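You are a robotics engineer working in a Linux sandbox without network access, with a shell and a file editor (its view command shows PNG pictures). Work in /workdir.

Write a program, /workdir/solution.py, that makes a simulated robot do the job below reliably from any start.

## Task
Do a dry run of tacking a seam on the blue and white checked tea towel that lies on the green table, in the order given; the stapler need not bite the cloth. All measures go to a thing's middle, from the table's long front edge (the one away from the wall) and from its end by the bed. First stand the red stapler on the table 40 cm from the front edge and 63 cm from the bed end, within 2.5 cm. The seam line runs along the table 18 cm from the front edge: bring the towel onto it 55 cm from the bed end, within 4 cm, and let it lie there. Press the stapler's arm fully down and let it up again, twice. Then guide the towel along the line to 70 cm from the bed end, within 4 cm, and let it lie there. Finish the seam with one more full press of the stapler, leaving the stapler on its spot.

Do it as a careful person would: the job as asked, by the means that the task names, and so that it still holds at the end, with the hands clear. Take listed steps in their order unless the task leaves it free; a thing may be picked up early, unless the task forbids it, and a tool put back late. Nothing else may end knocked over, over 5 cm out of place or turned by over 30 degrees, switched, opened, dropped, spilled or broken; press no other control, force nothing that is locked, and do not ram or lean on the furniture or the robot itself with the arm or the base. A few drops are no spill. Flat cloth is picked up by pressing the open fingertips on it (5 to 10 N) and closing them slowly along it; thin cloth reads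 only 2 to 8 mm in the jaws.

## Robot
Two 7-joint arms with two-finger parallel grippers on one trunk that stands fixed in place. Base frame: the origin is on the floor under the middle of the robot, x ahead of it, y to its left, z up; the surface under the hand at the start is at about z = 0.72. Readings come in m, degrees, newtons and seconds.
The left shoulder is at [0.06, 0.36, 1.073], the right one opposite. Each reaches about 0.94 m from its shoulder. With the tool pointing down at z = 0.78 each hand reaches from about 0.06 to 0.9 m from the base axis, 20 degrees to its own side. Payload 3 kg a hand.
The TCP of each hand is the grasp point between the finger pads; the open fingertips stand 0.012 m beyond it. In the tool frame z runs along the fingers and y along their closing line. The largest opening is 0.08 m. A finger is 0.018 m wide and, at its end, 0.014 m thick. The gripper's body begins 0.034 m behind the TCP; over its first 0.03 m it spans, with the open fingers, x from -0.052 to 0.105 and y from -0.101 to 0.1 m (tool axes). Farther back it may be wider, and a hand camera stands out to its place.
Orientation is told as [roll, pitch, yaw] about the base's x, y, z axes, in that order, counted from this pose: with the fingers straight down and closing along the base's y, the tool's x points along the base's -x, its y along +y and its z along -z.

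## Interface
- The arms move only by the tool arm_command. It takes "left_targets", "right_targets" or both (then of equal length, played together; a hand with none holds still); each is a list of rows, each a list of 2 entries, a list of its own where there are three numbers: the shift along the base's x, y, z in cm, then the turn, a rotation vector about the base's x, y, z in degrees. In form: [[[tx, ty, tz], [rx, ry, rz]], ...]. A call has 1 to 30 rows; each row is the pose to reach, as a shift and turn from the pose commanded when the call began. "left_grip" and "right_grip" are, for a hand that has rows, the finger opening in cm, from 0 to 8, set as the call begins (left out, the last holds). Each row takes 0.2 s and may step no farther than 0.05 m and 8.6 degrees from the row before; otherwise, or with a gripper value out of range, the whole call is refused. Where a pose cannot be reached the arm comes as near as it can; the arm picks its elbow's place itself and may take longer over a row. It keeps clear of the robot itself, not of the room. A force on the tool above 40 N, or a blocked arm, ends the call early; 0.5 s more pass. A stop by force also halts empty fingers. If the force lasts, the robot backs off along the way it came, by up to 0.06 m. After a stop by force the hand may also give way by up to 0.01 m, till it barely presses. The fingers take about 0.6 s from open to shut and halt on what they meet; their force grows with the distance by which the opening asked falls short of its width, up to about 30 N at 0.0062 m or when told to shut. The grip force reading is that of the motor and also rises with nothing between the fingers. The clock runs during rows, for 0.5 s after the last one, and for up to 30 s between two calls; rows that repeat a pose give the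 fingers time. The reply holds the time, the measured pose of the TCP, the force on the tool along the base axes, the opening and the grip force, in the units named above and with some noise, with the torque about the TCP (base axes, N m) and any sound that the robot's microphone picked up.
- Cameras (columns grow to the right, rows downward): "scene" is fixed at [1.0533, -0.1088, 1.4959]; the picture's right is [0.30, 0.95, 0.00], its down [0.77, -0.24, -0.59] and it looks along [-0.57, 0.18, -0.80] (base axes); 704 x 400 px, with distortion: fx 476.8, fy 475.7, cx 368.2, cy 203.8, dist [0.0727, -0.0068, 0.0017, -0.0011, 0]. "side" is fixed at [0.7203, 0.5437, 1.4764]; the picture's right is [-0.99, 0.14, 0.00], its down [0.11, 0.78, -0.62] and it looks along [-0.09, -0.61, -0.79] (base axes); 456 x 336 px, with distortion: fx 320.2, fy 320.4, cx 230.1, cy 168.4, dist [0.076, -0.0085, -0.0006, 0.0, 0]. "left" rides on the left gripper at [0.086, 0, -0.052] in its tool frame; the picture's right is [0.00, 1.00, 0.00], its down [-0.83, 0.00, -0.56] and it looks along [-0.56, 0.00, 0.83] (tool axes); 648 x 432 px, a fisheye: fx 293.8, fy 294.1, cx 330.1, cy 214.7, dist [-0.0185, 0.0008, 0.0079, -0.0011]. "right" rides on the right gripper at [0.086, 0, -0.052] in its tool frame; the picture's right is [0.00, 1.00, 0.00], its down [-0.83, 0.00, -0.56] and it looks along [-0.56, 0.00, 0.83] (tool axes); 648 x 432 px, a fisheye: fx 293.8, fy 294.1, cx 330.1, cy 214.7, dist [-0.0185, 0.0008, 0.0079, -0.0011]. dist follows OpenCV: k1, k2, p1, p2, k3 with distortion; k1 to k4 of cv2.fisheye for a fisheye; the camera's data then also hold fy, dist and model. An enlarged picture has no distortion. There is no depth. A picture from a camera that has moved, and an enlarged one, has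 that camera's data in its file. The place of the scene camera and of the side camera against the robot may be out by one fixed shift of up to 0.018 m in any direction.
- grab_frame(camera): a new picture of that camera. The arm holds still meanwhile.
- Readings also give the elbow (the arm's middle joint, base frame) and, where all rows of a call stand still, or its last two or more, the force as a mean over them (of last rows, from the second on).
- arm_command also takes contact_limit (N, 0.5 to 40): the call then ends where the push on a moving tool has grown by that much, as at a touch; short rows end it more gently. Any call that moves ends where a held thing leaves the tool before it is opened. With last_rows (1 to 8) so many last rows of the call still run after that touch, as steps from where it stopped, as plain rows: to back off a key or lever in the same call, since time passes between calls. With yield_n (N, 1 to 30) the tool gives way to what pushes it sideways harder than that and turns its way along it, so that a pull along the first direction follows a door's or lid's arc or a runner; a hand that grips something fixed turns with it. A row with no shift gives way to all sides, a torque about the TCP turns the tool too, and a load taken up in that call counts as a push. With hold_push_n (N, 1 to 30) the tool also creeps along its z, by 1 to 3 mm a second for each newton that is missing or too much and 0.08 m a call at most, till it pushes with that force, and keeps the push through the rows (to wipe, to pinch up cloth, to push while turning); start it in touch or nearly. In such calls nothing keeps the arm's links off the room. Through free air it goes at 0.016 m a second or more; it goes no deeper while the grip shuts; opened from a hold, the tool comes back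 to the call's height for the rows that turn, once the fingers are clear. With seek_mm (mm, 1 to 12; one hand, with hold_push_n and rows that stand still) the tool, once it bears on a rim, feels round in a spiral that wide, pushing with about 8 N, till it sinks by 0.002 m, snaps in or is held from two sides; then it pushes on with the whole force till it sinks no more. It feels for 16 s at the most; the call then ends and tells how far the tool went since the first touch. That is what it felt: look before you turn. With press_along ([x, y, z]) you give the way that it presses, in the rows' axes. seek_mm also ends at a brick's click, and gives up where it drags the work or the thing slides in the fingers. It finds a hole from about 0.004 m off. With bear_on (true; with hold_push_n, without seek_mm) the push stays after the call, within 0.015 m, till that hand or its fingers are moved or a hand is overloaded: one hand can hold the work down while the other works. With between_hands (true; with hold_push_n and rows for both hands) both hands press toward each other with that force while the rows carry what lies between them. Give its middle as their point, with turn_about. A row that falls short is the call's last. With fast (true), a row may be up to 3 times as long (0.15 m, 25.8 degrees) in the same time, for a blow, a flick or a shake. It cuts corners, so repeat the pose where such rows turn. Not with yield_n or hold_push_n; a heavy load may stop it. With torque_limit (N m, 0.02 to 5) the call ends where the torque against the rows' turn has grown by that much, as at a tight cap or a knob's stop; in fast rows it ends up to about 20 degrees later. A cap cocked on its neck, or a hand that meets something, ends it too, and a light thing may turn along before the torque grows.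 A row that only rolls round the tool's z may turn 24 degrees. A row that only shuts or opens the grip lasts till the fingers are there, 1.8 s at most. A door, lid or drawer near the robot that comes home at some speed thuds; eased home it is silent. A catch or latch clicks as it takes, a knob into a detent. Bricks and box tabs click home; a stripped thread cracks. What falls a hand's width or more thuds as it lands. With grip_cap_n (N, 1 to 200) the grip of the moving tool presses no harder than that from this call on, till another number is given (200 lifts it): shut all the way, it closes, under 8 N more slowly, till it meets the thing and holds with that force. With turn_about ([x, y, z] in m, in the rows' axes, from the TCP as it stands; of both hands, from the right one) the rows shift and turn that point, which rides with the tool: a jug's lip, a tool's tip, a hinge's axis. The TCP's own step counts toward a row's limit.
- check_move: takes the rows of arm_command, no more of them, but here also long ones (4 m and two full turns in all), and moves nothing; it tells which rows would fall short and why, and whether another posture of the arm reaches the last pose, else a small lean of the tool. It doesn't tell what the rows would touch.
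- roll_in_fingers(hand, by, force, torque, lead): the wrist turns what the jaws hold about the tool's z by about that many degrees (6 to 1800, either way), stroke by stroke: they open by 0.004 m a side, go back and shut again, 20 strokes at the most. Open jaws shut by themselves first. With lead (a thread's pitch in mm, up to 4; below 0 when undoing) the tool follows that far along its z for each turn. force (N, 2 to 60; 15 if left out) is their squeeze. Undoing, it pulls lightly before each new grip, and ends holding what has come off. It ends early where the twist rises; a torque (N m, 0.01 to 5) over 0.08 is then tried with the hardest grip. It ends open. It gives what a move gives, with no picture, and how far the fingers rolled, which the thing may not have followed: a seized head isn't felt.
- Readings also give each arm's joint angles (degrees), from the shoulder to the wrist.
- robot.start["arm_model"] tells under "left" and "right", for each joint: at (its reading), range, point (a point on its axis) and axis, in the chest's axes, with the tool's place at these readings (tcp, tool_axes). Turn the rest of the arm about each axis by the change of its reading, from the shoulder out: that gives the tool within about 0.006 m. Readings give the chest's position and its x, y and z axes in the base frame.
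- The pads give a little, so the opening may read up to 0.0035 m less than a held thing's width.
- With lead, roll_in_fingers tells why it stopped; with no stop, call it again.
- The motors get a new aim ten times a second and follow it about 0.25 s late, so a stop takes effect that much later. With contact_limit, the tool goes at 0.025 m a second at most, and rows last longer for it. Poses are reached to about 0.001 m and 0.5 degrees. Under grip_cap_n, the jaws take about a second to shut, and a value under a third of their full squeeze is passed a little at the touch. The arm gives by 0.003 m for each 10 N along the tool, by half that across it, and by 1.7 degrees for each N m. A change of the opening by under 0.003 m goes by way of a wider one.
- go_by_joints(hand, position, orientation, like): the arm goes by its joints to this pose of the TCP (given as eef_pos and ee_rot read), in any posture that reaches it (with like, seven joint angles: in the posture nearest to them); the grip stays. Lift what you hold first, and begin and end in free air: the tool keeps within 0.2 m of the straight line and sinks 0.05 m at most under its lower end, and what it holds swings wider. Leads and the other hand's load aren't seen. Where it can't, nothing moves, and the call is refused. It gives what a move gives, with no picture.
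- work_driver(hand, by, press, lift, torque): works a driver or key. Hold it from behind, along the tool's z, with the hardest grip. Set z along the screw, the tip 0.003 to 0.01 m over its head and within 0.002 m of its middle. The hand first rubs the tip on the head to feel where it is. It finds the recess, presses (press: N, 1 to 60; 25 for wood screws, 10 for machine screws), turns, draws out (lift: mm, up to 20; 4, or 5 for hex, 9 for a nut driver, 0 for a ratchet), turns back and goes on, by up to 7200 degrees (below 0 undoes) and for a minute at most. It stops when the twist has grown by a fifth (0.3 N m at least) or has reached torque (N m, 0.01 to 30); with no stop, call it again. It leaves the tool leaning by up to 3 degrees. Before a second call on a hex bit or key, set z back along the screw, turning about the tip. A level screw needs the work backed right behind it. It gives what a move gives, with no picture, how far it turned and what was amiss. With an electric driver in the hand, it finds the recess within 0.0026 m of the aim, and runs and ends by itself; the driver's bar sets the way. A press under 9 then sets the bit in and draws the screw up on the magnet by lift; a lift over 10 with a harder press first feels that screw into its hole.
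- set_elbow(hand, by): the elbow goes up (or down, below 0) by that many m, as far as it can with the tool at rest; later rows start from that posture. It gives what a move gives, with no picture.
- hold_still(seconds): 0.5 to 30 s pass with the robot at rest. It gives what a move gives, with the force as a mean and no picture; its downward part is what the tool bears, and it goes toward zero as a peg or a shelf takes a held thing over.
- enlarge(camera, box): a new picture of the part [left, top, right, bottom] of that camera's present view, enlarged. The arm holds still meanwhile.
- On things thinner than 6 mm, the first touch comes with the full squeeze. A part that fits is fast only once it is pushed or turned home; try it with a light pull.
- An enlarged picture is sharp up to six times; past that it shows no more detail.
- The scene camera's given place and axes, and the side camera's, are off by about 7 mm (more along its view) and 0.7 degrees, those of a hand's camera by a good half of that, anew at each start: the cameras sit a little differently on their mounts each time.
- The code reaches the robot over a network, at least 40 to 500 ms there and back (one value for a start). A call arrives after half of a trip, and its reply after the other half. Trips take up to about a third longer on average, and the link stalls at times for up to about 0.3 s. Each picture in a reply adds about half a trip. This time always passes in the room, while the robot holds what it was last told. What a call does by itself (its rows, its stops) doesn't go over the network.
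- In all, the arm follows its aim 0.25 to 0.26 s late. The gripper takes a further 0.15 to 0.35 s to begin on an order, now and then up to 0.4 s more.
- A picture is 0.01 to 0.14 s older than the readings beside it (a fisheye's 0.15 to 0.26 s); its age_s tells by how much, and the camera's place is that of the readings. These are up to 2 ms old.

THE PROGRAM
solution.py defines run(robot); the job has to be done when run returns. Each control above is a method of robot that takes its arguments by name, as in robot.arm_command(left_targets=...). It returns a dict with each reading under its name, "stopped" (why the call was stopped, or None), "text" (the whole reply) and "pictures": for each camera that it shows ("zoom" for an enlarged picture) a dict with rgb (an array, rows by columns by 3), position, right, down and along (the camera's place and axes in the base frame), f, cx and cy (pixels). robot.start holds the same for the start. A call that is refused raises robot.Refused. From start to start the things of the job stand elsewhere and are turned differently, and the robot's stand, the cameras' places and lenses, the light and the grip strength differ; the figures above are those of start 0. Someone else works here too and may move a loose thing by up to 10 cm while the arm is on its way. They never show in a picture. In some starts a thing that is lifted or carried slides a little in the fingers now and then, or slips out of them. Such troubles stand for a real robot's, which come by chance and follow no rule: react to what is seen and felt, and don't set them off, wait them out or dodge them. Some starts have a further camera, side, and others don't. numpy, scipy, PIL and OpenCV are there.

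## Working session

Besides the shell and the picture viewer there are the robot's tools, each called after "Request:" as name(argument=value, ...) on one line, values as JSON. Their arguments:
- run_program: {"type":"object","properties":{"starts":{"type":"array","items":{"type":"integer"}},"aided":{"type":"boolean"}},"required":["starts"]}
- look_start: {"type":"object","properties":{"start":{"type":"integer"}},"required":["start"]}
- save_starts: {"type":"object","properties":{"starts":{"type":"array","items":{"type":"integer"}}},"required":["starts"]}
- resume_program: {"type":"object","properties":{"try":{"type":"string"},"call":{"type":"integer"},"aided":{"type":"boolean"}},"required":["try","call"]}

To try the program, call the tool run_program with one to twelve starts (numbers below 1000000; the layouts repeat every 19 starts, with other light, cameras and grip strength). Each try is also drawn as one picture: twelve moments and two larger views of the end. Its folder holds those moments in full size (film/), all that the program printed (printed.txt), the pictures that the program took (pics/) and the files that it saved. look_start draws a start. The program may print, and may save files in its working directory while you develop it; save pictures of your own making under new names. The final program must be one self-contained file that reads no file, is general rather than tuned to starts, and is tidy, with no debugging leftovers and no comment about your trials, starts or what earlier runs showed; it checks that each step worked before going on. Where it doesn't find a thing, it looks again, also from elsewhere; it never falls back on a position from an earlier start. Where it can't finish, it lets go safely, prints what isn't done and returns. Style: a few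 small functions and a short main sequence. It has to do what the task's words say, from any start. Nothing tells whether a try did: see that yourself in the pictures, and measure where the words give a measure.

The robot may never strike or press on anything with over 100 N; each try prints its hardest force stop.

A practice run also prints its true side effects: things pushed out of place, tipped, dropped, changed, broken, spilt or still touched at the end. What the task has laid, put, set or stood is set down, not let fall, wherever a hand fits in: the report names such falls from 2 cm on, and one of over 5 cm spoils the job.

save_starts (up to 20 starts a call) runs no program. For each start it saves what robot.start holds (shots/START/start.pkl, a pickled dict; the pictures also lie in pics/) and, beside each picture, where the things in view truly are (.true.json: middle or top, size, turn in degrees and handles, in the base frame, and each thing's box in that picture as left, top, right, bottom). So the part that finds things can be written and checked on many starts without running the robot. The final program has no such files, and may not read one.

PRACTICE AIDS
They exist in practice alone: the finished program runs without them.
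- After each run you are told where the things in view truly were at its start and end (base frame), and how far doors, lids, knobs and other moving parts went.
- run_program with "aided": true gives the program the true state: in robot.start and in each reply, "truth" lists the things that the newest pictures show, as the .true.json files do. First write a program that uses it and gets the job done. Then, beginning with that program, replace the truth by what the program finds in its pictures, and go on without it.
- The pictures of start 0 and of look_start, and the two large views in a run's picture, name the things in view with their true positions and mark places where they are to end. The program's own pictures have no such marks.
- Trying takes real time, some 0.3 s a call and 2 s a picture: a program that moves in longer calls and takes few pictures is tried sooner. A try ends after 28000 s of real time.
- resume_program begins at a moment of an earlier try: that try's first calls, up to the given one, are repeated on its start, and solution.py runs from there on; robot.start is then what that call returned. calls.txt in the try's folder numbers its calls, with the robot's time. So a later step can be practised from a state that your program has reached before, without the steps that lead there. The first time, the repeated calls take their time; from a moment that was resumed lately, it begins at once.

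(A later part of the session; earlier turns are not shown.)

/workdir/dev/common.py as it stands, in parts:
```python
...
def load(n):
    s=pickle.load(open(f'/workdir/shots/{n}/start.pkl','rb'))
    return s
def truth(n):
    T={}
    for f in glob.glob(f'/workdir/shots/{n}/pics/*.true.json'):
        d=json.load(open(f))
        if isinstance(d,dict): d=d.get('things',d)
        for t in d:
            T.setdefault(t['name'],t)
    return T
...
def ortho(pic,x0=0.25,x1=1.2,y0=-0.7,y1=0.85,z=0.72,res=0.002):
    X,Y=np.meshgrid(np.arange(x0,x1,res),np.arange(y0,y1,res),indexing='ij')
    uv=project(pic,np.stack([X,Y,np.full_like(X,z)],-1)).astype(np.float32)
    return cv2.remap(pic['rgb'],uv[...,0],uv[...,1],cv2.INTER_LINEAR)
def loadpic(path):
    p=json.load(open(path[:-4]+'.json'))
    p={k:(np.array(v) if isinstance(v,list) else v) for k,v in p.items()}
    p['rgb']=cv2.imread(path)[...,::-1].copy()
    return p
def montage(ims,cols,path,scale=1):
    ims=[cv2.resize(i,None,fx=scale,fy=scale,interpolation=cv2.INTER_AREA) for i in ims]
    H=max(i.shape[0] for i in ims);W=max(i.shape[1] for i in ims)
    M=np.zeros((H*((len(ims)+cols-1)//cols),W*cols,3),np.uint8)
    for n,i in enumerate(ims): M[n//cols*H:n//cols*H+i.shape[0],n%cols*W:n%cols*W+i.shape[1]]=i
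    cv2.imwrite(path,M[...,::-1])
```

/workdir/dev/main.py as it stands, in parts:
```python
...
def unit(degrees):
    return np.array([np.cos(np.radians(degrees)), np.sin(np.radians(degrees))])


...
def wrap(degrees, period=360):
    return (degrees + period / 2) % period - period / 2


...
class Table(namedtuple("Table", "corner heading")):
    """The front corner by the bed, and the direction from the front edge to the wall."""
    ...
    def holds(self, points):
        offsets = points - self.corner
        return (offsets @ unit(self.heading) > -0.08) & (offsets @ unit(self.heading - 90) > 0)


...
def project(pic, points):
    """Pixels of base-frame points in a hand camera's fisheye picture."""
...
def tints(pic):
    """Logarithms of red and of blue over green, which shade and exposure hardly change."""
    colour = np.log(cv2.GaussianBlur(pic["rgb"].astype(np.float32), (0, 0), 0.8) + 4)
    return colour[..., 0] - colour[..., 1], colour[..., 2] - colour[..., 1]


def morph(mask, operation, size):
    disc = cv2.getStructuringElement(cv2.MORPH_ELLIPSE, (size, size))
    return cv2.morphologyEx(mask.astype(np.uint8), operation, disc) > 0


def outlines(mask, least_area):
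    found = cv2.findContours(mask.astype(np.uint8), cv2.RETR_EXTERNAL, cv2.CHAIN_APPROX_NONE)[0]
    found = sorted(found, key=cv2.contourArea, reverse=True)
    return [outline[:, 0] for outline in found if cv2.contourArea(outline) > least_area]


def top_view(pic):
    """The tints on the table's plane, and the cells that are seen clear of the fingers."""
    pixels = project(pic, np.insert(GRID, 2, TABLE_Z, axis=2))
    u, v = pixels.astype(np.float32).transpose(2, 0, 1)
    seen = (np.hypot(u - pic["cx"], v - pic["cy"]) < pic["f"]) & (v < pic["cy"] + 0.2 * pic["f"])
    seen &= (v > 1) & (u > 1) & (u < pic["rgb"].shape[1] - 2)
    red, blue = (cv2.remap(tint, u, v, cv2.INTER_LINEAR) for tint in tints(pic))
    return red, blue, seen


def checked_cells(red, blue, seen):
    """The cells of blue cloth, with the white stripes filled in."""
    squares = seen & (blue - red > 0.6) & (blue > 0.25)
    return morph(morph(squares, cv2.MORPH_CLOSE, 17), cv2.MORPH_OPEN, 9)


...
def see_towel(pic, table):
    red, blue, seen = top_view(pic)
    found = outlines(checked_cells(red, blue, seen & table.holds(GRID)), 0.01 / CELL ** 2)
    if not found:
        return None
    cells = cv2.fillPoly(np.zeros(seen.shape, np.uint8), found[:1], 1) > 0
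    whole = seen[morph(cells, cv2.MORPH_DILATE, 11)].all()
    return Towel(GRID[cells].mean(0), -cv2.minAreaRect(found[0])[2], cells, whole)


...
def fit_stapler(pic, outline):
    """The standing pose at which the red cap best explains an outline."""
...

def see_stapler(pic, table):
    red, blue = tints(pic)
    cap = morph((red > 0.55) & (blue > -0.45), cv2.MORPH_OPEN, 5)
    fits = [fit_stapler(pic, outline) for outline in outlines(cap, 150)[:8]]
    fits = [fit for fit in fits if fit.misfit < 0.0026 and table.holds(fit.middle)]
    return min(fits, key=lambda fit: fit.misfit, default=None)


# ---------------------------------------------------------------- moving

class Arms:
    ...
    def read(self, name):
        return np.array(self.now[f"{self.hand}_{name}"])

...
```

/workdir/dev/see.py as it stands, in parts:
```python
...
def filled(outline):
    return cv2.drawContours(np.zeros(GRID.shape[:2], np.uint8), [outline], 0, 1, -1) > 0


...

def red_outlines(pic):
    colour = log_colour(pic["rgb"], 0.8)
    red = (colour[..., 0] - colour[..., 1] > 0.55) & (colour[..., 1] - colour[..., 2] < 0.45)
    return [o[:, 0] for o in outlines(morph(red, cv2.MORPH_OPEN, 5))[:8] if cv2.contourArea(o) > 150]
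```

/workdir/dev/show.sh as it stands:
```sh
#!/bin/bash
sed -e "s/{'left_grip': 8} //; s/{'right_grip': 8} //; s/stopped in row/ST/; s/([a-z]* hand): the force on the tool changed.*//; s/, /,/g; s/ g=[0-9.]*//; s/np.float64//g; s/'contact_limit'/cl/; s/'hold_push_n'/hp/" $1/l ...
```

View /tmp/m.png

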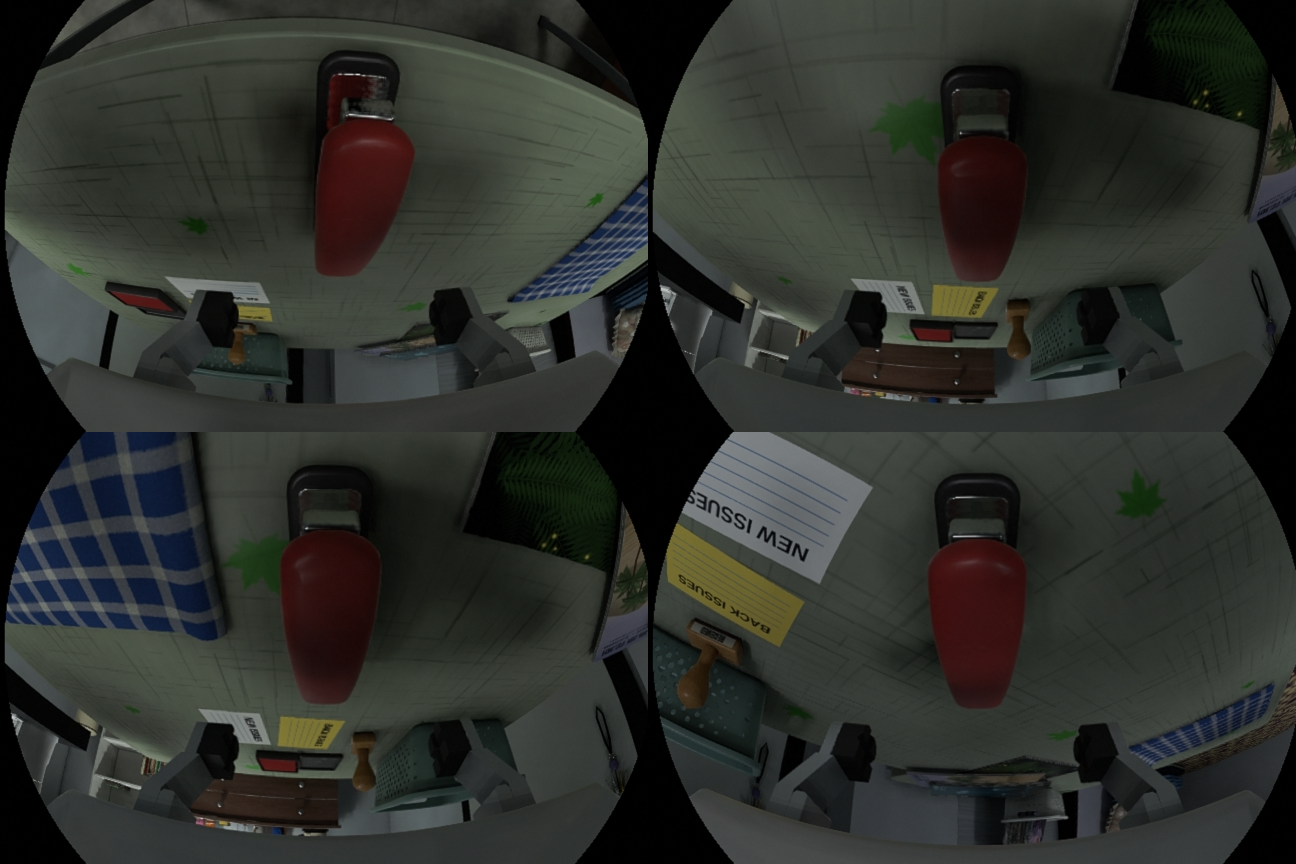

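```bash
cd /workdir && cat > dev/t5.py <<'E'
import sys,re,glob; sys.path.insert(0,'dev')
from common import *
np.set_printoptions(precision=1,suppress=True,linewidth=200)
for d in sorted(glob.glob('runs/010_start*'))+['runs/009_start0']:
    L=open(d+'/log.txt').read().split('\n'); E={'l':[],'r':[]}
    for l in L:
        if l.startswith('t='):
            h=l.split()[1]; p=eval(re.search(r'p=(\[[^\]]*\])',l)[1]); r=eval(re.search(r' r=(\[[^\]]*\])',l)[1])
        m=re.search(r'stapler \[([^\]]*)\] (\S+)',l)
        if m: S=np.array(eval(m[1]))[:2]; Y=float(m[2])
        m=re.match(r'== see_stapler Stapler\(\[([^\]]*)\],([^,]*),([^)]*)',l)
        if m and p[2]<0.85:
            e=np.array([float(x) for x in m[1].split()])-S; a=np.radians(r[2])
            E[h].append([1000*(e@[np.cos(a),np.sin(a)]),1000*(e@[-np.sin(a),np.cos(a)]),float(m[2])-Y,float(m[3])])
    for h in E:
        if E[h]: print(d[5:],h,len(E[h]),np.median(E[h],0),np.ptp(E[h],axis=0))
E
python3 dev/t5.py; python3 -c "
import sys; sys.path.insert(0,'dev')
from common import *
np.set_printoptions(precision=4,suppress=True,linewidth=200)
for n in range(5):
    s=load(n); p=s['pictures']['left']; print(n,np.array(p['position'])-s['left_eef_pos'],p['along'],p['f'],p['cx'],p['cy'],p['rgb'].shape)
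ims=[load(n)['pictures'][h]['rgb'][250:432,100:560] for n in range(12) for h in ('left',)]
montage(ims,3,'/tmp/m.png')
"
```

```text
010_start1 l 1 [ 6.9 -1.1 -0.1  1.1] [0. 0. 0. 0.]
010_start1 r 7 [-2.3 -0.5  0.1  0.6] [  3.3   1.3 179.8   1.5]
010_start10 l 7 [4.6 3.1 1.7 1.5] [2.6 2.5 3.5 0.7]
010_start11 l 8 [ 2.2 -2.2 -0.   0.5] [182.7 337.   66.1   2.1]
010_start12 l 7 [7.6 2.8 0.7 0.8] [3.1 5.4 2.3 1. ]
010_start13 l 7 [2.1 3.4 1.3 1.2] [2.6 4.2 2.4 0.7]
010_start15 l 7 [ 8.3 -0.9  1.8  1.5] [3.5 5.  4.9 1. ]
010_start15 r 1 [ 3.4 -1.1 -0.2  0.7] [0. 0. 0. 0.]
010_start16 r 10 [ 4.7 -1.6  0.4  0.8] [1.4 1.7 1.4 0.3]
010_start17 l 8 [0.4 1.2 1.2 1.1] [4.7 5.9 4.6 1.2]
010_start2 l 8 [6.7 3.8 1.2 1.1] [4.8 4.6 1.9 0.7]
010_start3 l 4 [11.   2.2  1.4  1.7] [19.   4.3  0.7  1. ]
010_start6 l 1 [2.7 5.4 0.7 1. ] [0. 0. 0. 0.]
010_start6 r 1 [  2.7  -0.6 179.9   2.4] [0. 0. 0. 0.]
010_start7 l 9 [ 3.9 -0.4  2.4  1.2] [2.3 4.4 4.6 0.6]
009_start0 l 7 [ 4.3 -2.1  0.4  0.7] [2.4 2.6 2.5 0.1]
009_start0 r 1 [-6.4 -1.4 -0.7  0.6] [0. 0. 0. 0.]
0 [-0.0863  0.0008  0.0517] [ 0.5623 -0.0002 -0.8269] 293.8 330.1 214.7 (432, 648, 3)
1 [-0.0871  0.0003  0.0516] [ 0.5623 -0.0011 -0.8269] 293.8 330.1 214.7 (432, 648, 3)
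2 [-0.0858  0.0001  0.0518] [ 0.562  -0.0006 -0.8272] 293.8 330.1 214.7 (432, 648, 3)
3 [-0.0844  0.0007  0.0482] [ 0.5634 -0.0004 -0.8262] 293.8 330.1 214.7 (432, 648, 3)
4 [-0.0856  0.0004  0.0519] [ 0.5627 -0.0009 -0.8267] 293.8 330.1 214.7 (432, 648, 3)
```

View /tmp/m.png

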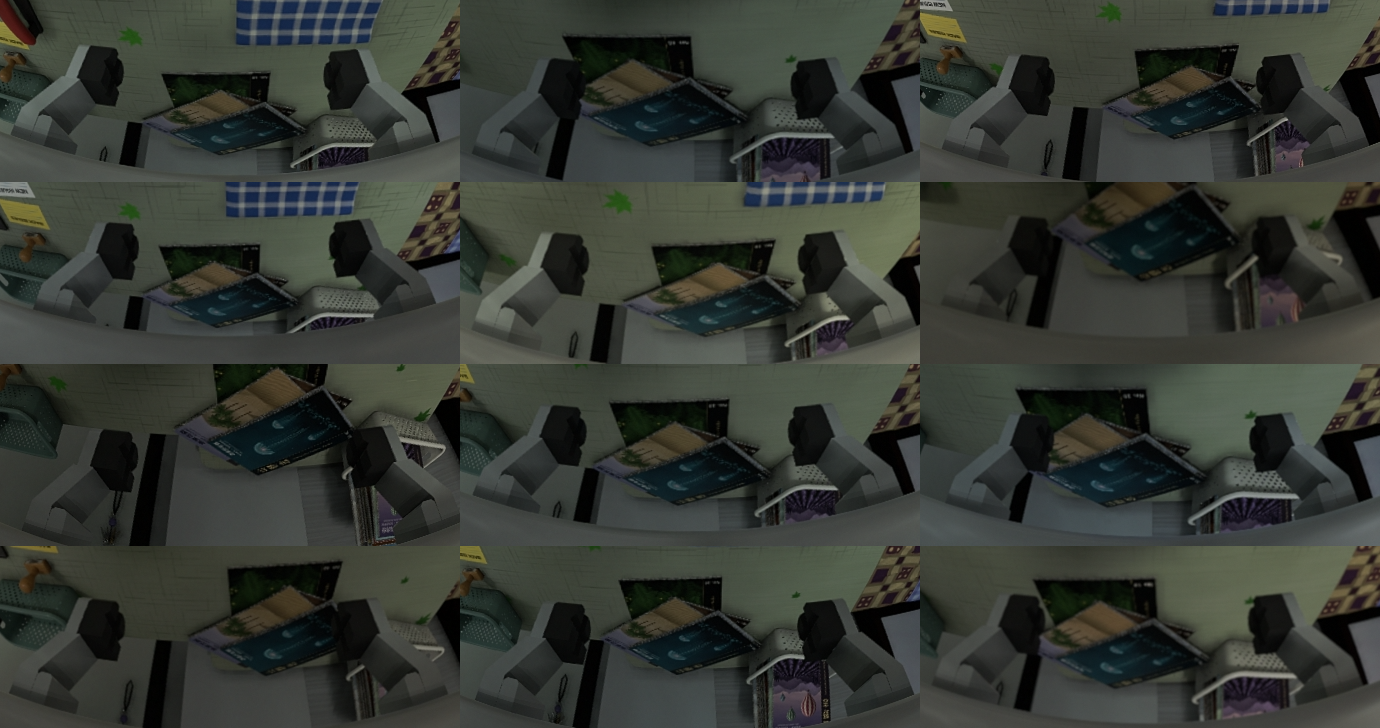

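```bash
cd /workdir && cat > dev/dataset.py <<'E'
import sys,re,glob; sys.path.insert(0,'/workdir/dev')
from common import *
def items(pattern):
    for d in sorted(glob.glob('/workdir/runs/'+pattern)):
        try: L=open(d+'/log.txt').read().split('\n')
        except FileNotFoundError: continue
        n=int(d.split('start')[1]); t=np.array(truth(n%19)['green table']['top'][:2])
        P=[p for p in sorted(glob.glob(d+'/pics/*.png')) if '/000_' not in p]; k=0; p=r=None
        for l in L:
            if l.startswith('t='):
                p=eval(re.search(r'p=(\[[^\]]*\])',l)[1]); r=eval(re.search(r' r=(\[[^\]]*\])',l)[1])
            if l.startswith('   pic') and k<len(P):
                m=re.search(r'stapler \[([^\]]*)\] (\S+) (\S+)',l); w=re.search(r'tea towel \[([^\]]*)\]',l)
                yield dict(path=P[k],n=n,p=p,r=r,S=np.array(eval(m[1])) if m else None,Y=float(m[2]) if m else None,W=np.array(eval(w[1])) if w else None,corner=t+[-0.365,0.612])
                k+=1
E
cat > dev/t6.py <<'E'
import sys; sys.path.insert(0,'dev')
from dataset import *
import main as M
from multiprocessing import Pool
np.set_printoptions(precision=1,suppress=True,linewidth=200)
def one(it):
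    pic=loadpic(it['path']); T=M.Table(it['corner'],0)
    if it['S'] is None: return None
    uv=M.project(pic,it['S']); vis=40<uv[0]<608 and 25<uv[1]<270
    hover=it['p'][2]<0.85 and abs(it['r'][1]+20)<3; search=abs(it['r'][1]-3)<1.5
    if not(hover or search): return None
    s=M.see_stapler(pic,T)
    if s is None: return (it['path'],hover,vis,None)
    e=s.middle-it['S'][:2]; a=it['r'][2]
    return (it['path'],hover,vis,np.array([1000*e@M.unit(a),1000*e@M.unit(a+90),M.wrap(s.heading-it['Y']),1000*s.misfit]))
if __name__=='__main__':
    I=[i for p in sys.argv[1:] for i in items(p+'_*')]
    R=[r for r in Pool(8).map(one,I) if r]
    for p,h,v,e in R:
        if (e is None and v) or (e is not None and (abs(e[:2]).max()>(10 if h else 20) or abs(e[2])>(5 if h else 15) or e[3]>1.9)): print(p[14:],'hover' if h else 'search',v,e)
    for hv in(True,False):
        E=np.array([e for p,h,v,e in R if h==hv and e is not None and abs(e[:2]).max()<40 and abs(e[2])<30]); print(hv,len(E),E.mean(0),E.std(0))
E
nproc; OMP_NUM_THREADS=1 python3 dev/t6.py 009 010
```

```text
2
010_start1/pics/016_right.png hover True [   0.4   -0.5 -179.7    2. ]
010_start11/pics/012_right.png search True [-10.   -9.4   4.    2.3]
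010_start11/pics/017_left.png hover True None
010_start11/pics/022_right.png search True [-10.9 -12.    4.    2.4]
010_start11/pics/028_left.png hover True None
010_start11/pics/033_right.png search True [ -9.3 -10.4   3.6   2.1]
010_start11/pics/038_left.png hover True None
010_start11/pics/044_right.png search True [-10.7  -7.6   4.2   2.4]
010_start11/pics/049_left.png hover True [ 183.8 -337.8  -65.9    2.6]
010_start11/pics/054_right.png search True [ -0.1  -4.9 178.2   2.3]
010_start15/pics/065_left.png hover True [10.5 -1.9  2.3  2.1]
010_start15/pics/066_left.png hover True [10.9 -0.7  3.   2.1]
010_start17/pics/018_left.png hover True [ 2.2 -3.7 -2.1  2.1]
010_start17/pics/026_left.png hover True [ 3.9 -0.7 -2.7  2.1]
010_start3/pics/015_left.png hover True [-5.3 -1.   1.3  2.2]
010_start3/pics/027_left.png hover True [13.7  3.3  1.9  1.8]
010_start3/pics/059_left.png hover True [12.   1.8  1.2  1.6]
010_start3/pics/060_left.png hover True [12.8  2.   1.4  1.6]
010_start6/pics/016_right.png hover True [  2.7  -0.6 179.9   2.4]
True 112 [4.  0.4 0.8 1. ] [3.6 2.4 1.1 0.4]
False 17 [-3.2 -3.5  1.6  1.4] [5.8 5.  1.6 0.6]
```

```bash
cd /workdir && cat > dev/t7.py <<'E'
import sys; sys.path.insert(0,'dev')
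from common import *
import main as M
ims=[]
for p in sys.argv[1:]:
    pic=loadpic('runs/'+p+'.png'); red,blue=M.tints(pic)
    cap=M.morph((red>0.55)&(blue>-0.45),cv2.MORPH_OPEN,5)
    im=np.clip(pic['rgb']*1.6,0,255).astype(np.uint8)
    for o in M.outlines(cap,150): cv2.polylines(im,[o],True,(0,255,255),1)
    ims.append(im[:330,90:560])
montage(ims,3,'/tmp/m.png')
E
python3 dev/t7.py 010_start1/pics/016_right 010_start6/pics/016_right 010_start11/pics/012_right 010_start11/pics/017_left 010_start11/pics/049_left 010_start11/pics/054_right 010_start15/pics/065_left 010_start17/pics/018_left 010_start3/pics/027_left
```

```text
(no output)
```

View /tmp/m.png

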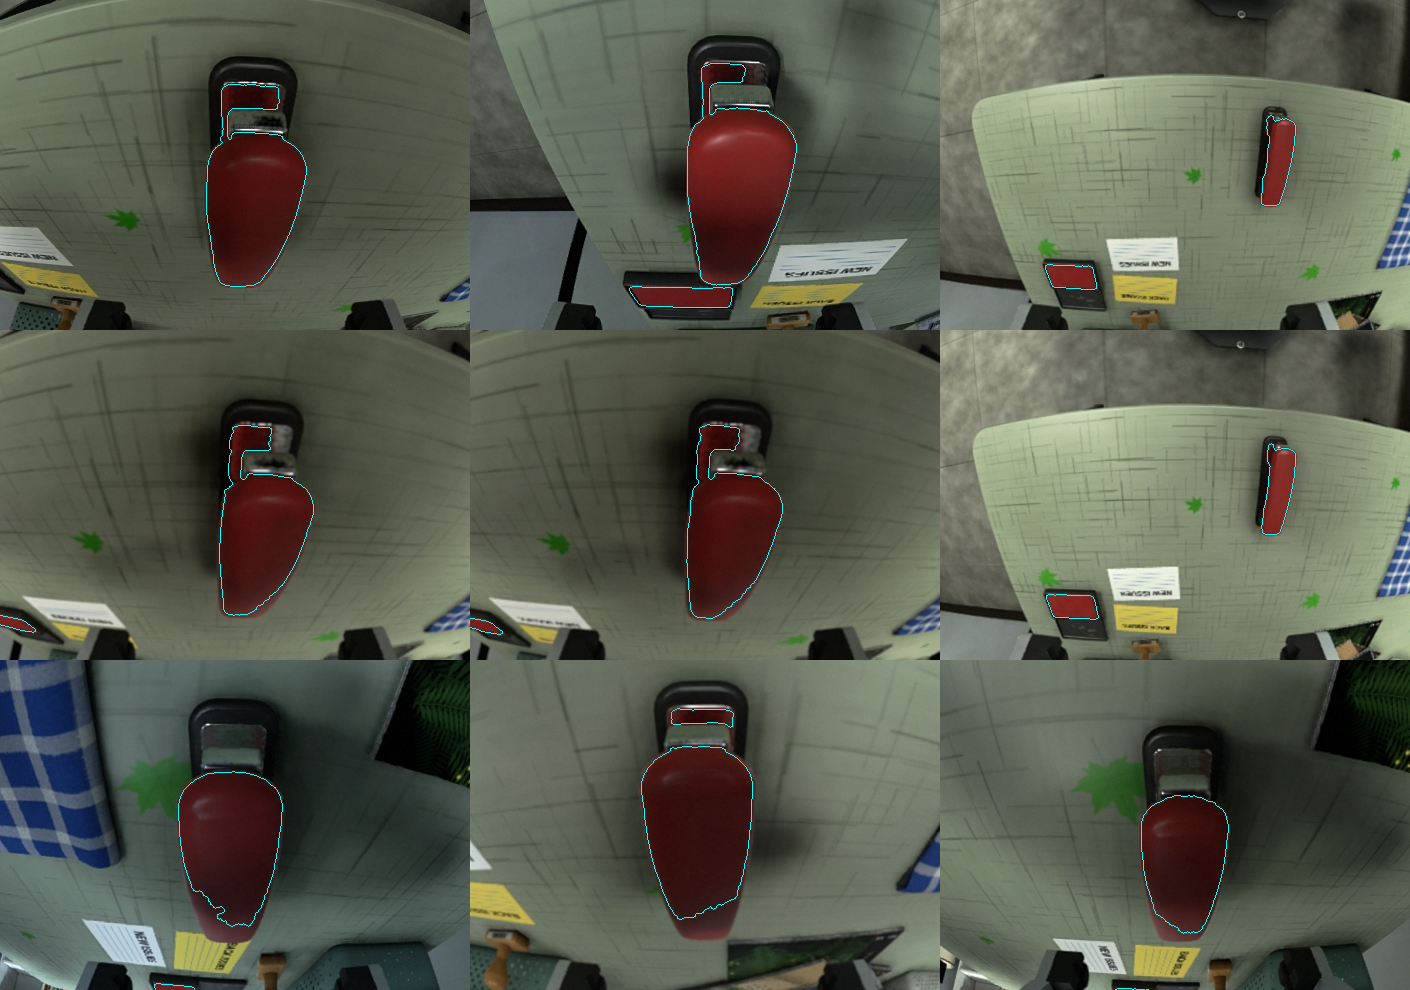

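```bash
cd /workdir && python3 - <<'E'
import re
s=open('dev/main.py').read()
old=s[s.index('def see_stapler(pic, table):'):s.index('# ---------------------------------------------------------------- moving')]
new='''def red_outlines(pic):
    """Outlines of the red patches, each without thin outgrowths such as mirrorings in chrome."""
    red, blue = tints(pic)
    patches = morph((red > 0.42) & (blue > -0.3), cv2.MORPH_OPEN, 5)
    for outline in outlines(patches, 150)[:8]:
        patch = filled(outline, red.shape)
        size = int(cv2.distanceTransform(patch.astype(np.uint8), cv2.DIST_L2, 5).max()) | 1
        core = filled(outlines(morph(patch, cv2.MORPH_OPEN, size), 0)[0], red.shape)
        yield outlines(patch & morph(core, cv2.MORPH_DILATE, 3), 0)[0]


def see_stapler(pic, table):
    fits = [fit_stapler(pic, outline) for outline in red_outlines(pic)]
    fits = [fit for fit in fits if fit.misfit < 0.0026 and table.holds(fit.middle)]
    return min(fits, key=lambda fit: fit.misfit, default=None)


'''
s=s.replace(old,new)
s=s.replace('''def top_view(pic):''','''def filled(outline, shape):
    return cv2.fillPoly(np.zeros(shape, np.uint8), [outline], 1) > 0


def top_view(pic):''')
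s=s.replace("cells = cv2.fillPoly(np.zeros(seen.shape, np.uint8), found[:1], 1) > 0","cells = filled(found[0], seen.shape)")
open('dev/main.py','w').write(s)
E
cat > dev/t8.py <<'E'
import sys; sys.path.insert(0,'dev')
from dataset import *
import main as M
np.set_printoptions(precision=2,suppress=True,linewidth=200)
from collections import defaultdict
D=defaultdict(list)
for it in [i for p in ('009','010') for i in items(p+'_*')]:
    pic=loadpic(it['path']); red,blue=M.tints(pic)
    c=(slice(0,280),slice(130,520))
    D[(it['n'],it['path'].split('_')[-1])].append([np.median(red[c]),np.median(blue[c]),np.percentile(red[c],25),np.percentile(blue[c],25)])
for k,v in D.items(): print(k,np.min(v,0),np.max(v,0))
E
python3 dev/t8.py
```

```text
(0, 'left.png') [-0.16 -0.17 -0.54 -0.29] [-0.04  0.2  -0.09  0.07]
(0, 'right.png') [-0.06 -0.2  -0.08 -0.22] [-0.06 -0.19 -0.07 -0.21]
(1, 'left.png') [-0.16 -0.14 -0.56 -0.25] [-0.07  0.21 -0.12  0.11]
(1, 'right.png') [-0.07 -0.18 -0.09 -0.22] [-0.06 -0.17 -0.07 -0.18]
(10, 'left.png') [-0.14 -0.17 -0.54 -0.28] [-0.04  0.19 -0.09  0.08]
(11, 'left.png') [-0.11 -0.19 -0.51 -0.3 ] [ 0.01  0.19 -0.05  0.07]
(11, 'right.png') [-0.07 -0.19 -0.08 -0.2 ] [-0.07 -0.18 -0.08 -0.2 ]
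(12, 'left.png') [-0.13 -0.22 -0.5  -0.32] [ 0.02  0.2  -0.05  0.03]
(12, 'right.png') [-0.08 -0.19 -0.09 -0.21] [-0.08 -0.19 -0.09 -0.21]
(13, 'left.png') [-0.15 -0.09 -0.56 -0.2 ] [-0.06  0.27 -0.1   0.17]
(15, 'left.png') [-0.22 -0.06 -0.64 -0.16] [-0.11  0.31 -0.16  0.2 ]
(15, 'right.png') [-0.08 -0.1  -0.09 -0.12] [-0.08 -0.1  -0.09 -0.12]
(16, 'left.png') [-0.08 -0.07 -0.09 -0.19] [-0.03 -0.02 -0.08 -0.08]
(16, 'right.png') [-0.08 -0.09 -0.09 -0.11] [-0.07 -0.08 -0.09 -0.1 ]
(17, 'left.png') [-0.12 -0.14 -0.51 -0.25] [-0.02  0.22 -0.07  0.11]
(17, 'right.png') [-0.1  -0.09 -0.11 -0.11] [-0.1  -0.09 -0.11 -0.11]
(2, 'left.png') [-0.12 -0.17 -0.5  -0.29] [ 0.    0.2  -0.05  0.08]
(3, 'left.png') [-0.14 -0.15 -0.53 -0.25] [-0.03  0.22 -0.08  0.1 ]
(6, 'left.png') [-0.12 -0.19 -0.51 -0.31] [ 0.01  0.19 -0.05  0.06]
(6, 'right.png') [-0.1  -0.13 -0.11 -0.14] [-0.1  -0.12 -0.11 -0.13]
(7, 'left.png') [-0.16 -0.16 -0.56 -0.28] [-0.04  0.22 -0.09  0.09]
(7, 'right.png') [-0.11 -0.15 -0.13 -0.18] [-0.11 -0.15 -0.13 -0.18]
```

```bash
cd /workdir && cat > dev/t7.py <<'E'
import sys; sys.path.insert(0,'dev')
from common import *
import main as M
ims=[]
for p in sys.argv[1:]:
    pic=loadpic('runs/'+p+'.png')
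    im=np.clip(pic['rgb']*1.6,0,255).astype(np.uint8)
    for o in M.red_outlines(pic):
        cv2.polylines(im,[o],True,(0,255,255),1); f=M.fit_stapler(pic,o)
        cv2.putText(im,f'{f.misfit*1000:.1f} {f.heading:.0f}',tuple(int(v) for v in o.mean(0)),0,0.5,(255,255,0))
    ims.append(im[:330,90:560])
montage(ims,3,'/tmp/m.png')
E
python3 dev/t7.py 010_start1/pics/016_right 010_start6/pics/016_right 010_start11/pics/012_right 010_start11/pics/017_left 010_start11/pics/049_left 010_start11/pics/054_right 010_start15/pics/065_left 010_start17/pics/018_left 010_start3/pics/027_left;  OMP_NUM_THREADS=1 python3 dev/t6.py 009 010
```

```text
010_start10/pics/011_left.png search True [  2.5   1.  176.8   1.1]
010_start11/pics/012_right.png search True [-7.3 -7.3  2.9  2. ]
010_start11/pics/022_right.png search True [ -8.4 -10.1   3.1   2.2]
010_start11/pics/033_right.png search True [-7.2 -9.2  2.9  1.9]
010_start11/pics/044_right.png search True [-7.8 -5.4  2.8  2. ]
010_start11/pics/054_right.png search True [-8.1 -9.3  3.   2.2]
010_start3/pics/027_left.png hover True [11.4  2.4  1.1  1.4]
010_start3/pics/059_left.png hover True [10.   1.1  0.3  1.1]
010_start3/pics/060_left.png hover True [10.6  1.3  0.5  1.1]
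True 118 [2.9 0.  0.3 0.8] [3.5 2.1 0.6 0.2]
False 17 [-3.1 -3.7  1.4  1.3] [4.6 4.2 1.2 0.6]
```

View /tmp/m.png

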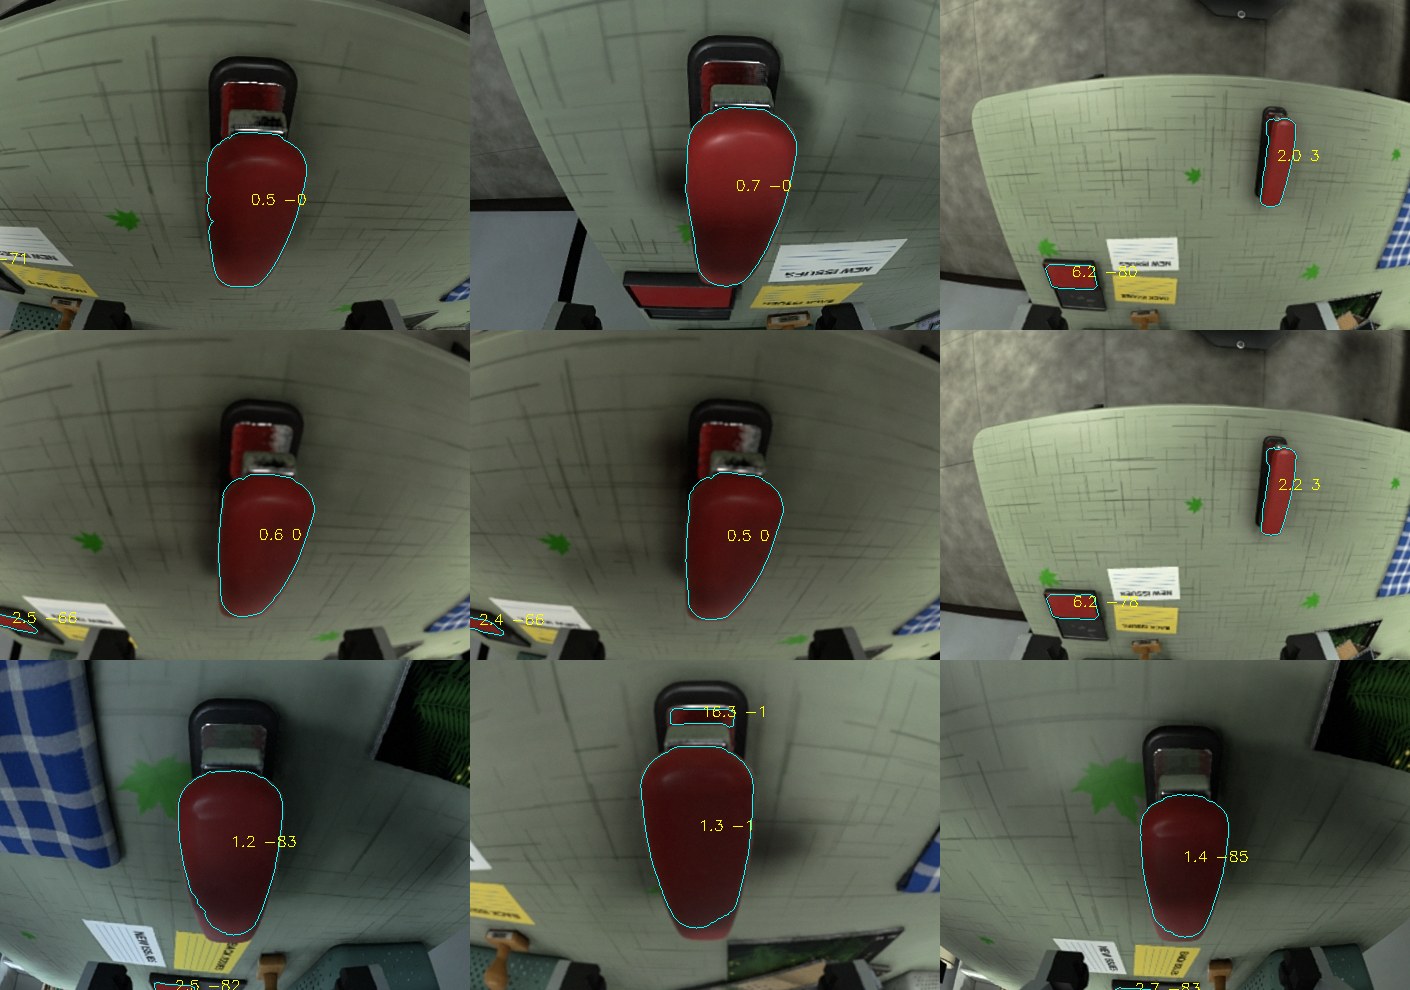

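```bash
cd /workdir && python3 dev/summ.py 010 | cut -c1-420; cat > dev/t9.py <<'E'
import sys; sys.path.insert(0,'dev')
from dataset import *
import main as M
ims=[]
for it in items('010_*'):
    if it['n'] in (6,1,15,11) and it['p'][2]<0.79 and abs(it['r'][1])<3 and it['W'] is not None or it['path'].endswith(sys.argv[1]):
        if it['n']==6 and sum(1 for _ in ims)>14: continue
        pic=loadpic(it['path']); red,blue,seen=M.top_view(pic)
        c=M.checked_cells(red,blue,seen); T=(abs(M.GRID-it['W'][:2])<[0.113,0.16]).all(2)
        near=seen&(np.linalg.norm(M.GRID-pic['position'][:2],axis=2)<0.25)
        o=np.clip(ortho(pic,0.1,1.1,-0.9,1.0)*1.5,0,255).astype(np.uint8); o[~near]//=2
        for m,col in((c,(0,255,255)),(T,(255,0,0))):
            for q in M.outlines(m,5): cv2.polylines(o,[q],True,col,1)
        i,j=((it['W'][:2]-[0.1,-0.9])/0.002).astype(int)
        ims.append(o[i-130:i+130,j-150:j+150]); print(it['path'])
montage(ims[:12],4,'/tmp/m.png')
E
grep -n -B3 "unmoved False" runs/010_start1/log.txt | cut -c1-150; awk '/^   pic/{k++} /unmoved False/{print k}' runs/010_start1/log.txt; ls runs/010_start1/pics | grep png | grep -v ^000 | nl | tr '\n' ' '
```

```text
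1 1 t=205.0 carry-r slide MOVED-tea towel[ -33. -238.] (S[ 2. -2.] W[-5.  7.]) press-r:0.7744/16N press-r:0.7741/15N slide MOVED-tea towel[  -1. -149.] towel_unmoved False (S[ 3. -3.] W[-5.  8.]) press-r:0.7744/16N 
2 2 t=160.7 carry-l STOP: in row 2 (left hand): the held thing left the tool; the commanded pose is now t carry-l slide MOVED-tea towel[ -35. -241.] (S[ 7. 12.] W[-7.  4.]) press-l:0.7759/16N press-l:0.7756/14N slide MOVED-tea towel[   2. -147.] (S[ 7. 12.] W[-4.  7.]) press-l:0.7760/16N 
3 3 t=101.3 carry-l carry-l slide MOVED-tea towel[ -34. -237.] (S[ 5. 16.] W[-6.  8.]) press-l:0.7338/15N Stopped: the stapler's arm did not go fully down. Not done: press twice; guide the towel along the line; press once more; check the result.

6 6 t=138.1 carry-r slide towel_unmoved False slide towel_unmoved False slide towel_unmoved False slide towel_unmoved False slide towel_unmoved False slide towel_unmoved False Stopped: the towel does not lie at its stop. Not done: bring the towel onto the seam line; press twice; guide the towel along the line; press once more; check the result.

7 7 t=164.7 carry-l carry-l slide MOVED-tea towel[ -32. -241.] (S[6. 2.] W[-3.  3.]) press-l:0.7753/17N press-l:0.7750/16N slide MOVED-tea towel[   2. -148.] (S[6. 2.] W[-0.  5.]) press-l:0.7756/14N 
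10 10 t=172.4 carry-l slide MOVED-tea towel[ -32. -237.] (S[3. 4.] W[-4.  8.]) press-l:0.7755/16N press-l:0.7757/15N slide MOVED-tea towel[  -2. -150.] (S[4. 5.] W[-5.  8.]) press-l:0.7754/16N 
11 11 t=208.5 see_stapler None see_stapler None see_stapler None carry-l slide MOVED-tea towel[ -37. -237.] (S[5. 3.] W[-9.  8.]) press-l:0.7750/15N press-l:0.7749/15N slide MOVED-tea towel[   1. -150.] (S[5. 4.] W[-8.  8.]) press-l:0.7749/14N 
12 12 t=140.8 carry-l slide MOVED-tea towel[ -32. -240.] (S[ 4. 11.] W[-4.  5.]) press-l:0.7761/16N press-l:0.7761/15N slide MOVED-tea towel[   2. -147.] (S[ 4. 12.] W[-1.  8.]) press-l:0.7761/14N 
13 13 t=138.6 carry-l slide MOVED-tea towel[ -35. -236.] (S[3. 4.] W[-7.  8.]) press-l:0.7747/16N press-l:0.7748/15N slide MOVED-tea towel[   3. -153.] (S[4. 4.] W[-4.  5.]) press-l:0.7754/13N 
15 15 t=170.2 carry-r carry-l slide MOVED-tea towel[ -36. -239.] (S[8. 8.] W[-8.  5.]) press-l:0.7766/14N press-l:0.7759/15N slide MOVED-tea towel[   4. -150.] (S[8. 8.] W[-4.  5.]) press-l:0.7760/15N 
16 16 t=202.9 carry-r carry-r carry-r carry-r carry-r carry-r carry-r carry-r carry-r carry-r Stopped: the stapler does not stand on its spot. Not done: stand the stapler on its spot; bring the towel onto the seam line; press twice; guide the towel along the line; press once more; check the re
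17 17 t=156.8 carry-l carry-l slide MOVED-tea towel[ -38. -239.] (S[1. 8.] W[-10.   6.]) press-l:0.7746/16N press-l:0.7751/15N slide MOVED-tea towel[   1. -147.] (S[2. 8.] W[-9.  9.]) press-l:0.7751/15N 
112-   pic right stapler [0.755, 0.014, 0.736] 85.0 0 tea towel [0.526, -0.045, 0.723]  
113-== see_stapler Stapler([0.7552 0.0119],85.1,0.5)
114-   pic right stapler [0.755, 0.014, 0.736] 85.0 0 tea towel [0.526, -0.045, 0.723]  
115:== towel_unmoved False
19
     1	003_left.png      2	006_left.png      3	009_left.png      4	013_right.png      5	016_right.png      6	033_left.png      7	037_left.png      8	039_left.png      9	043_left.png     10	051_left.png     11	057_right.png     12	058_right.png     13	067_right.png     14	076_right.png     15	081_left.png     16	084_left.png     17	093_left.png     18	098_right.png     19	099_right.png     20	104_left.png     21	109_right.png     22	117_right.png     23	122_left.png 
```

```bash
cd /workdir && sed -i "s/if it\['n'\]==6 and sum(1 for _ in ims)>14: continue/pass/" dev/t9.py && python3 dev/t9.py start1/pics/099_right.png | cut -c14- | head -12
```

```text
/010_start1/pics/043_left.png
/010_start1/pics/084_left.png
/010_start1/pics/099_right.png
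/010_start11/pics/082_left.png
/010_start11/pics/117_left.png
/010_start15/pics/053_left.png
/010_start15/pics/089_left.png
/010_start6/pics/043_left.png
/010_start6/pics/053_left.png
/010_start6/pics/063_left.png
/010_start6/pics/073_left.png
/010_start6/pics/083_left.png
```

View /tmp/m.png

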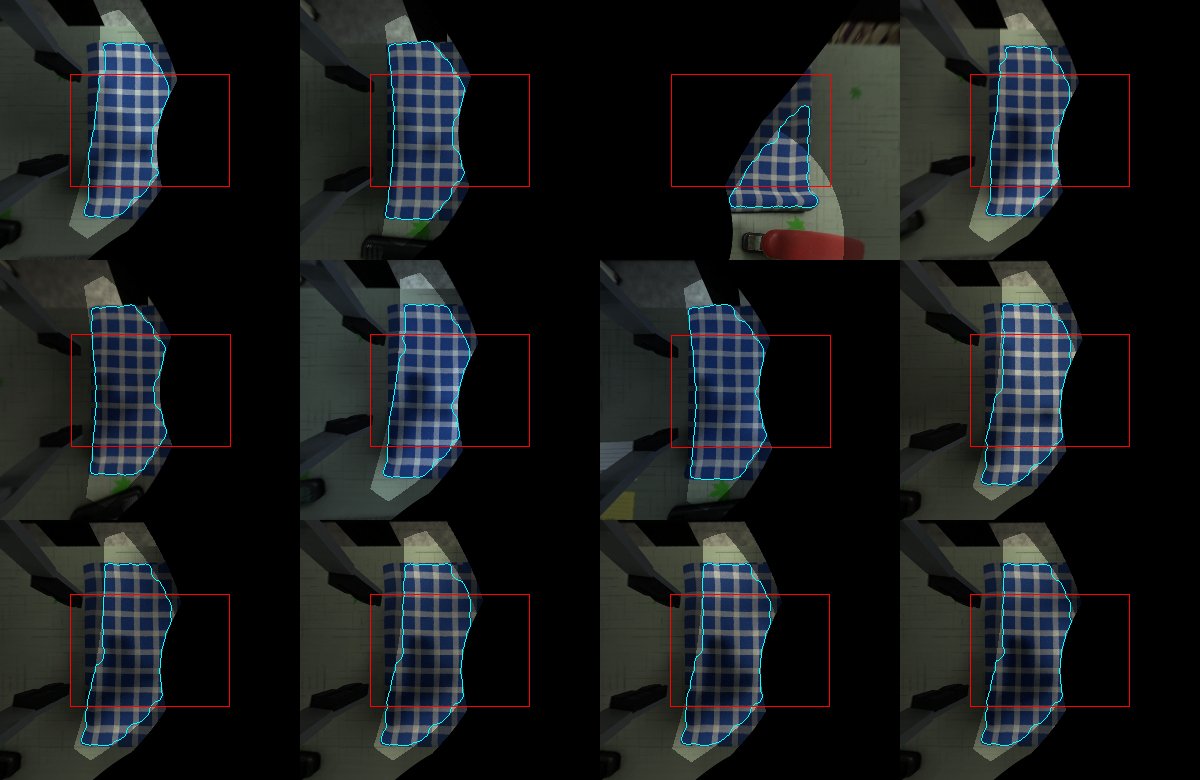

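```bash
cd /workdir && grep -h "'contact_limit': 2}" runs/010_start*/log.txt | sed -E "s/.*p=\[[^,]*,[^,]*, ([0-9.]*)\].*F=(\[[^]]*\]).* g=[0-9.]* (stopped)?.*/\1 \3/" | tr '\n' ';'; echo; for n in 7 17; do dev/show.sh runs/010_start$n | grep -A13 -m1 ">> carry" | cut -c1-150; done
```

```text
0.7896 stopped;0.7882 stopped;0.7894 stopped;0.7903 stopped;0.791 stopped;0.7902 stopped;0.7925 stopped;0.7905 stopped;0.791 stopped;0.791 stopped;0.7915 stopped;0.7908 stopped;0.79 stopped;0.7905 stopped;0.7898 stopped;0.7917 stopped;0.7915 stopped;0.7909 stopped;0.792 stopped;0.79 stopped;0.7924 stopped;0.7895 stopped;0.7901 stopped;0.7906 stopped;0.7789 ;0.7902 stopped;0.7907 stopped;0.7901 stopped;
>> carry_stapler
t=26.2 l n=13 {cl: 4} p=[0.4156,0.0073,0.786] r=[0.0,-20.4,-1.6] F=[-0.9,0.1,2.8] o=0.0796 ST 11 
t=27.2 l n=2 p=[0.4155,0.0074,0.7857] r=[0.0,-20.4,-1.5] F=[0.4,-1.4,2.2] o=0.0796  
t=28.4 l n=3 {} p=[0.4167,0.0085,0.8334] r=[0.2,-20.3,-1.6] F=[0.3,0.8,0.1] o=0.0796  
== carry_stapler Stapler([0.4252 0.007 ],-1.8,1.2)
== choose_hand 'left'
t=29.3 l n=1 p=[0.4053,0.0071,0.8223] r=[0.2,-20.0,-1.6] F=[0.2,-0.1,-0.7] o=0.0796  
   pic left stapler [0.454,-0.045,0.736] -18.0 0 tea towel [0.56,0.342,0.723]  
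== see_stapler Stapler([ 0.4581 -0.0492],-17.3,0.7)
t=30.5 l n=2 p=[0.4054,0.0062,0.8805] r=[0.2,-19.9,-1.6] F=[0.5,-0.6,-0.4] o=0.0796  
t=33.9 l n=14 p=[0.3991,0.5008,1.0801] r=[-0.4,-0.3,-0.2] F=[-0.4,-0.3,0.7] o=0.0796  
t=35.9 r n=7 p=[0.4062,-0.2315,1.0824] r=[-0.5,2.9,-0.2] F=[-0.3,0.4,0.5] o=0.0799  
   pic right stapler [0.454,-0.045,0.736] -18.0 0 tea towel [0.56,0.342,0.723]  
== see_stapler Stapler([ 0.4508 -0.0469],-17.6,0.8)
>> carry_stapler
t=30.6 l n=12 {cl: 4} p=[0.7077,0.1098,0.7648] r=[0.2,-20.0,-1.9] F=[-0.7,0.2,-0.1] o=0.08  
t=32.6 l n=4 {'left_grip': 0} p=[0.7081,0.1103,0.7647] r=[0.2,-19.9,-1.8] F=[1.5,0.6,-0.2] o=0.0356  
t=34.0 l n=4 {} p=[0.7076,0.1084,0.795] r=[0.3,-20.1,-1.9] F=[-0.6,0.4,0.2] o=0.0001  
t=35.5 l n=2 p=[0.7077,0.1085,0.795] r=[0.3,-20.1,-1.9] F=[0.6,-0.9,-0.6] o=0.08  
t=36.7 l n=3 {} p=[0.7081,0.1081,0.8455] r=[0.2,-20.1,-1.9] F=[0.5,0.4,0.7] o=0.08  
== carry_stapler Stapler([0.7073 0.1113],-2.1,2.1)
== choose_hand 'left'
t=37.5 l n=1 p=[0.6866,0.1123,0.8195] r=[0.0,-19.7,-2.2] F=[0.0,0.4,-0.1] o=0.08  
   pic left stapler [0.704,0.109,0.736] -2.0 0 tea towel [0.61,0.392,0.723]  
== see_stapler Stapler([0.7078 0.1081],-4.7,2.1)
>> carry_stapler
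t=40.7 l n=12 {cl: 4} p=[0.7084,0.1094,0.7673] r=[0.0,-20.2,-4.6] F=[0.2,-0.4,0.2] o=0.08  
t=42.7 l n=4 {'left_grip': 0} p=[0.7084,0.1093,0.7672] r=[0.1,-20.1,-4.5] F=[0.4,-0.4,0.7] o=0.0357  
```

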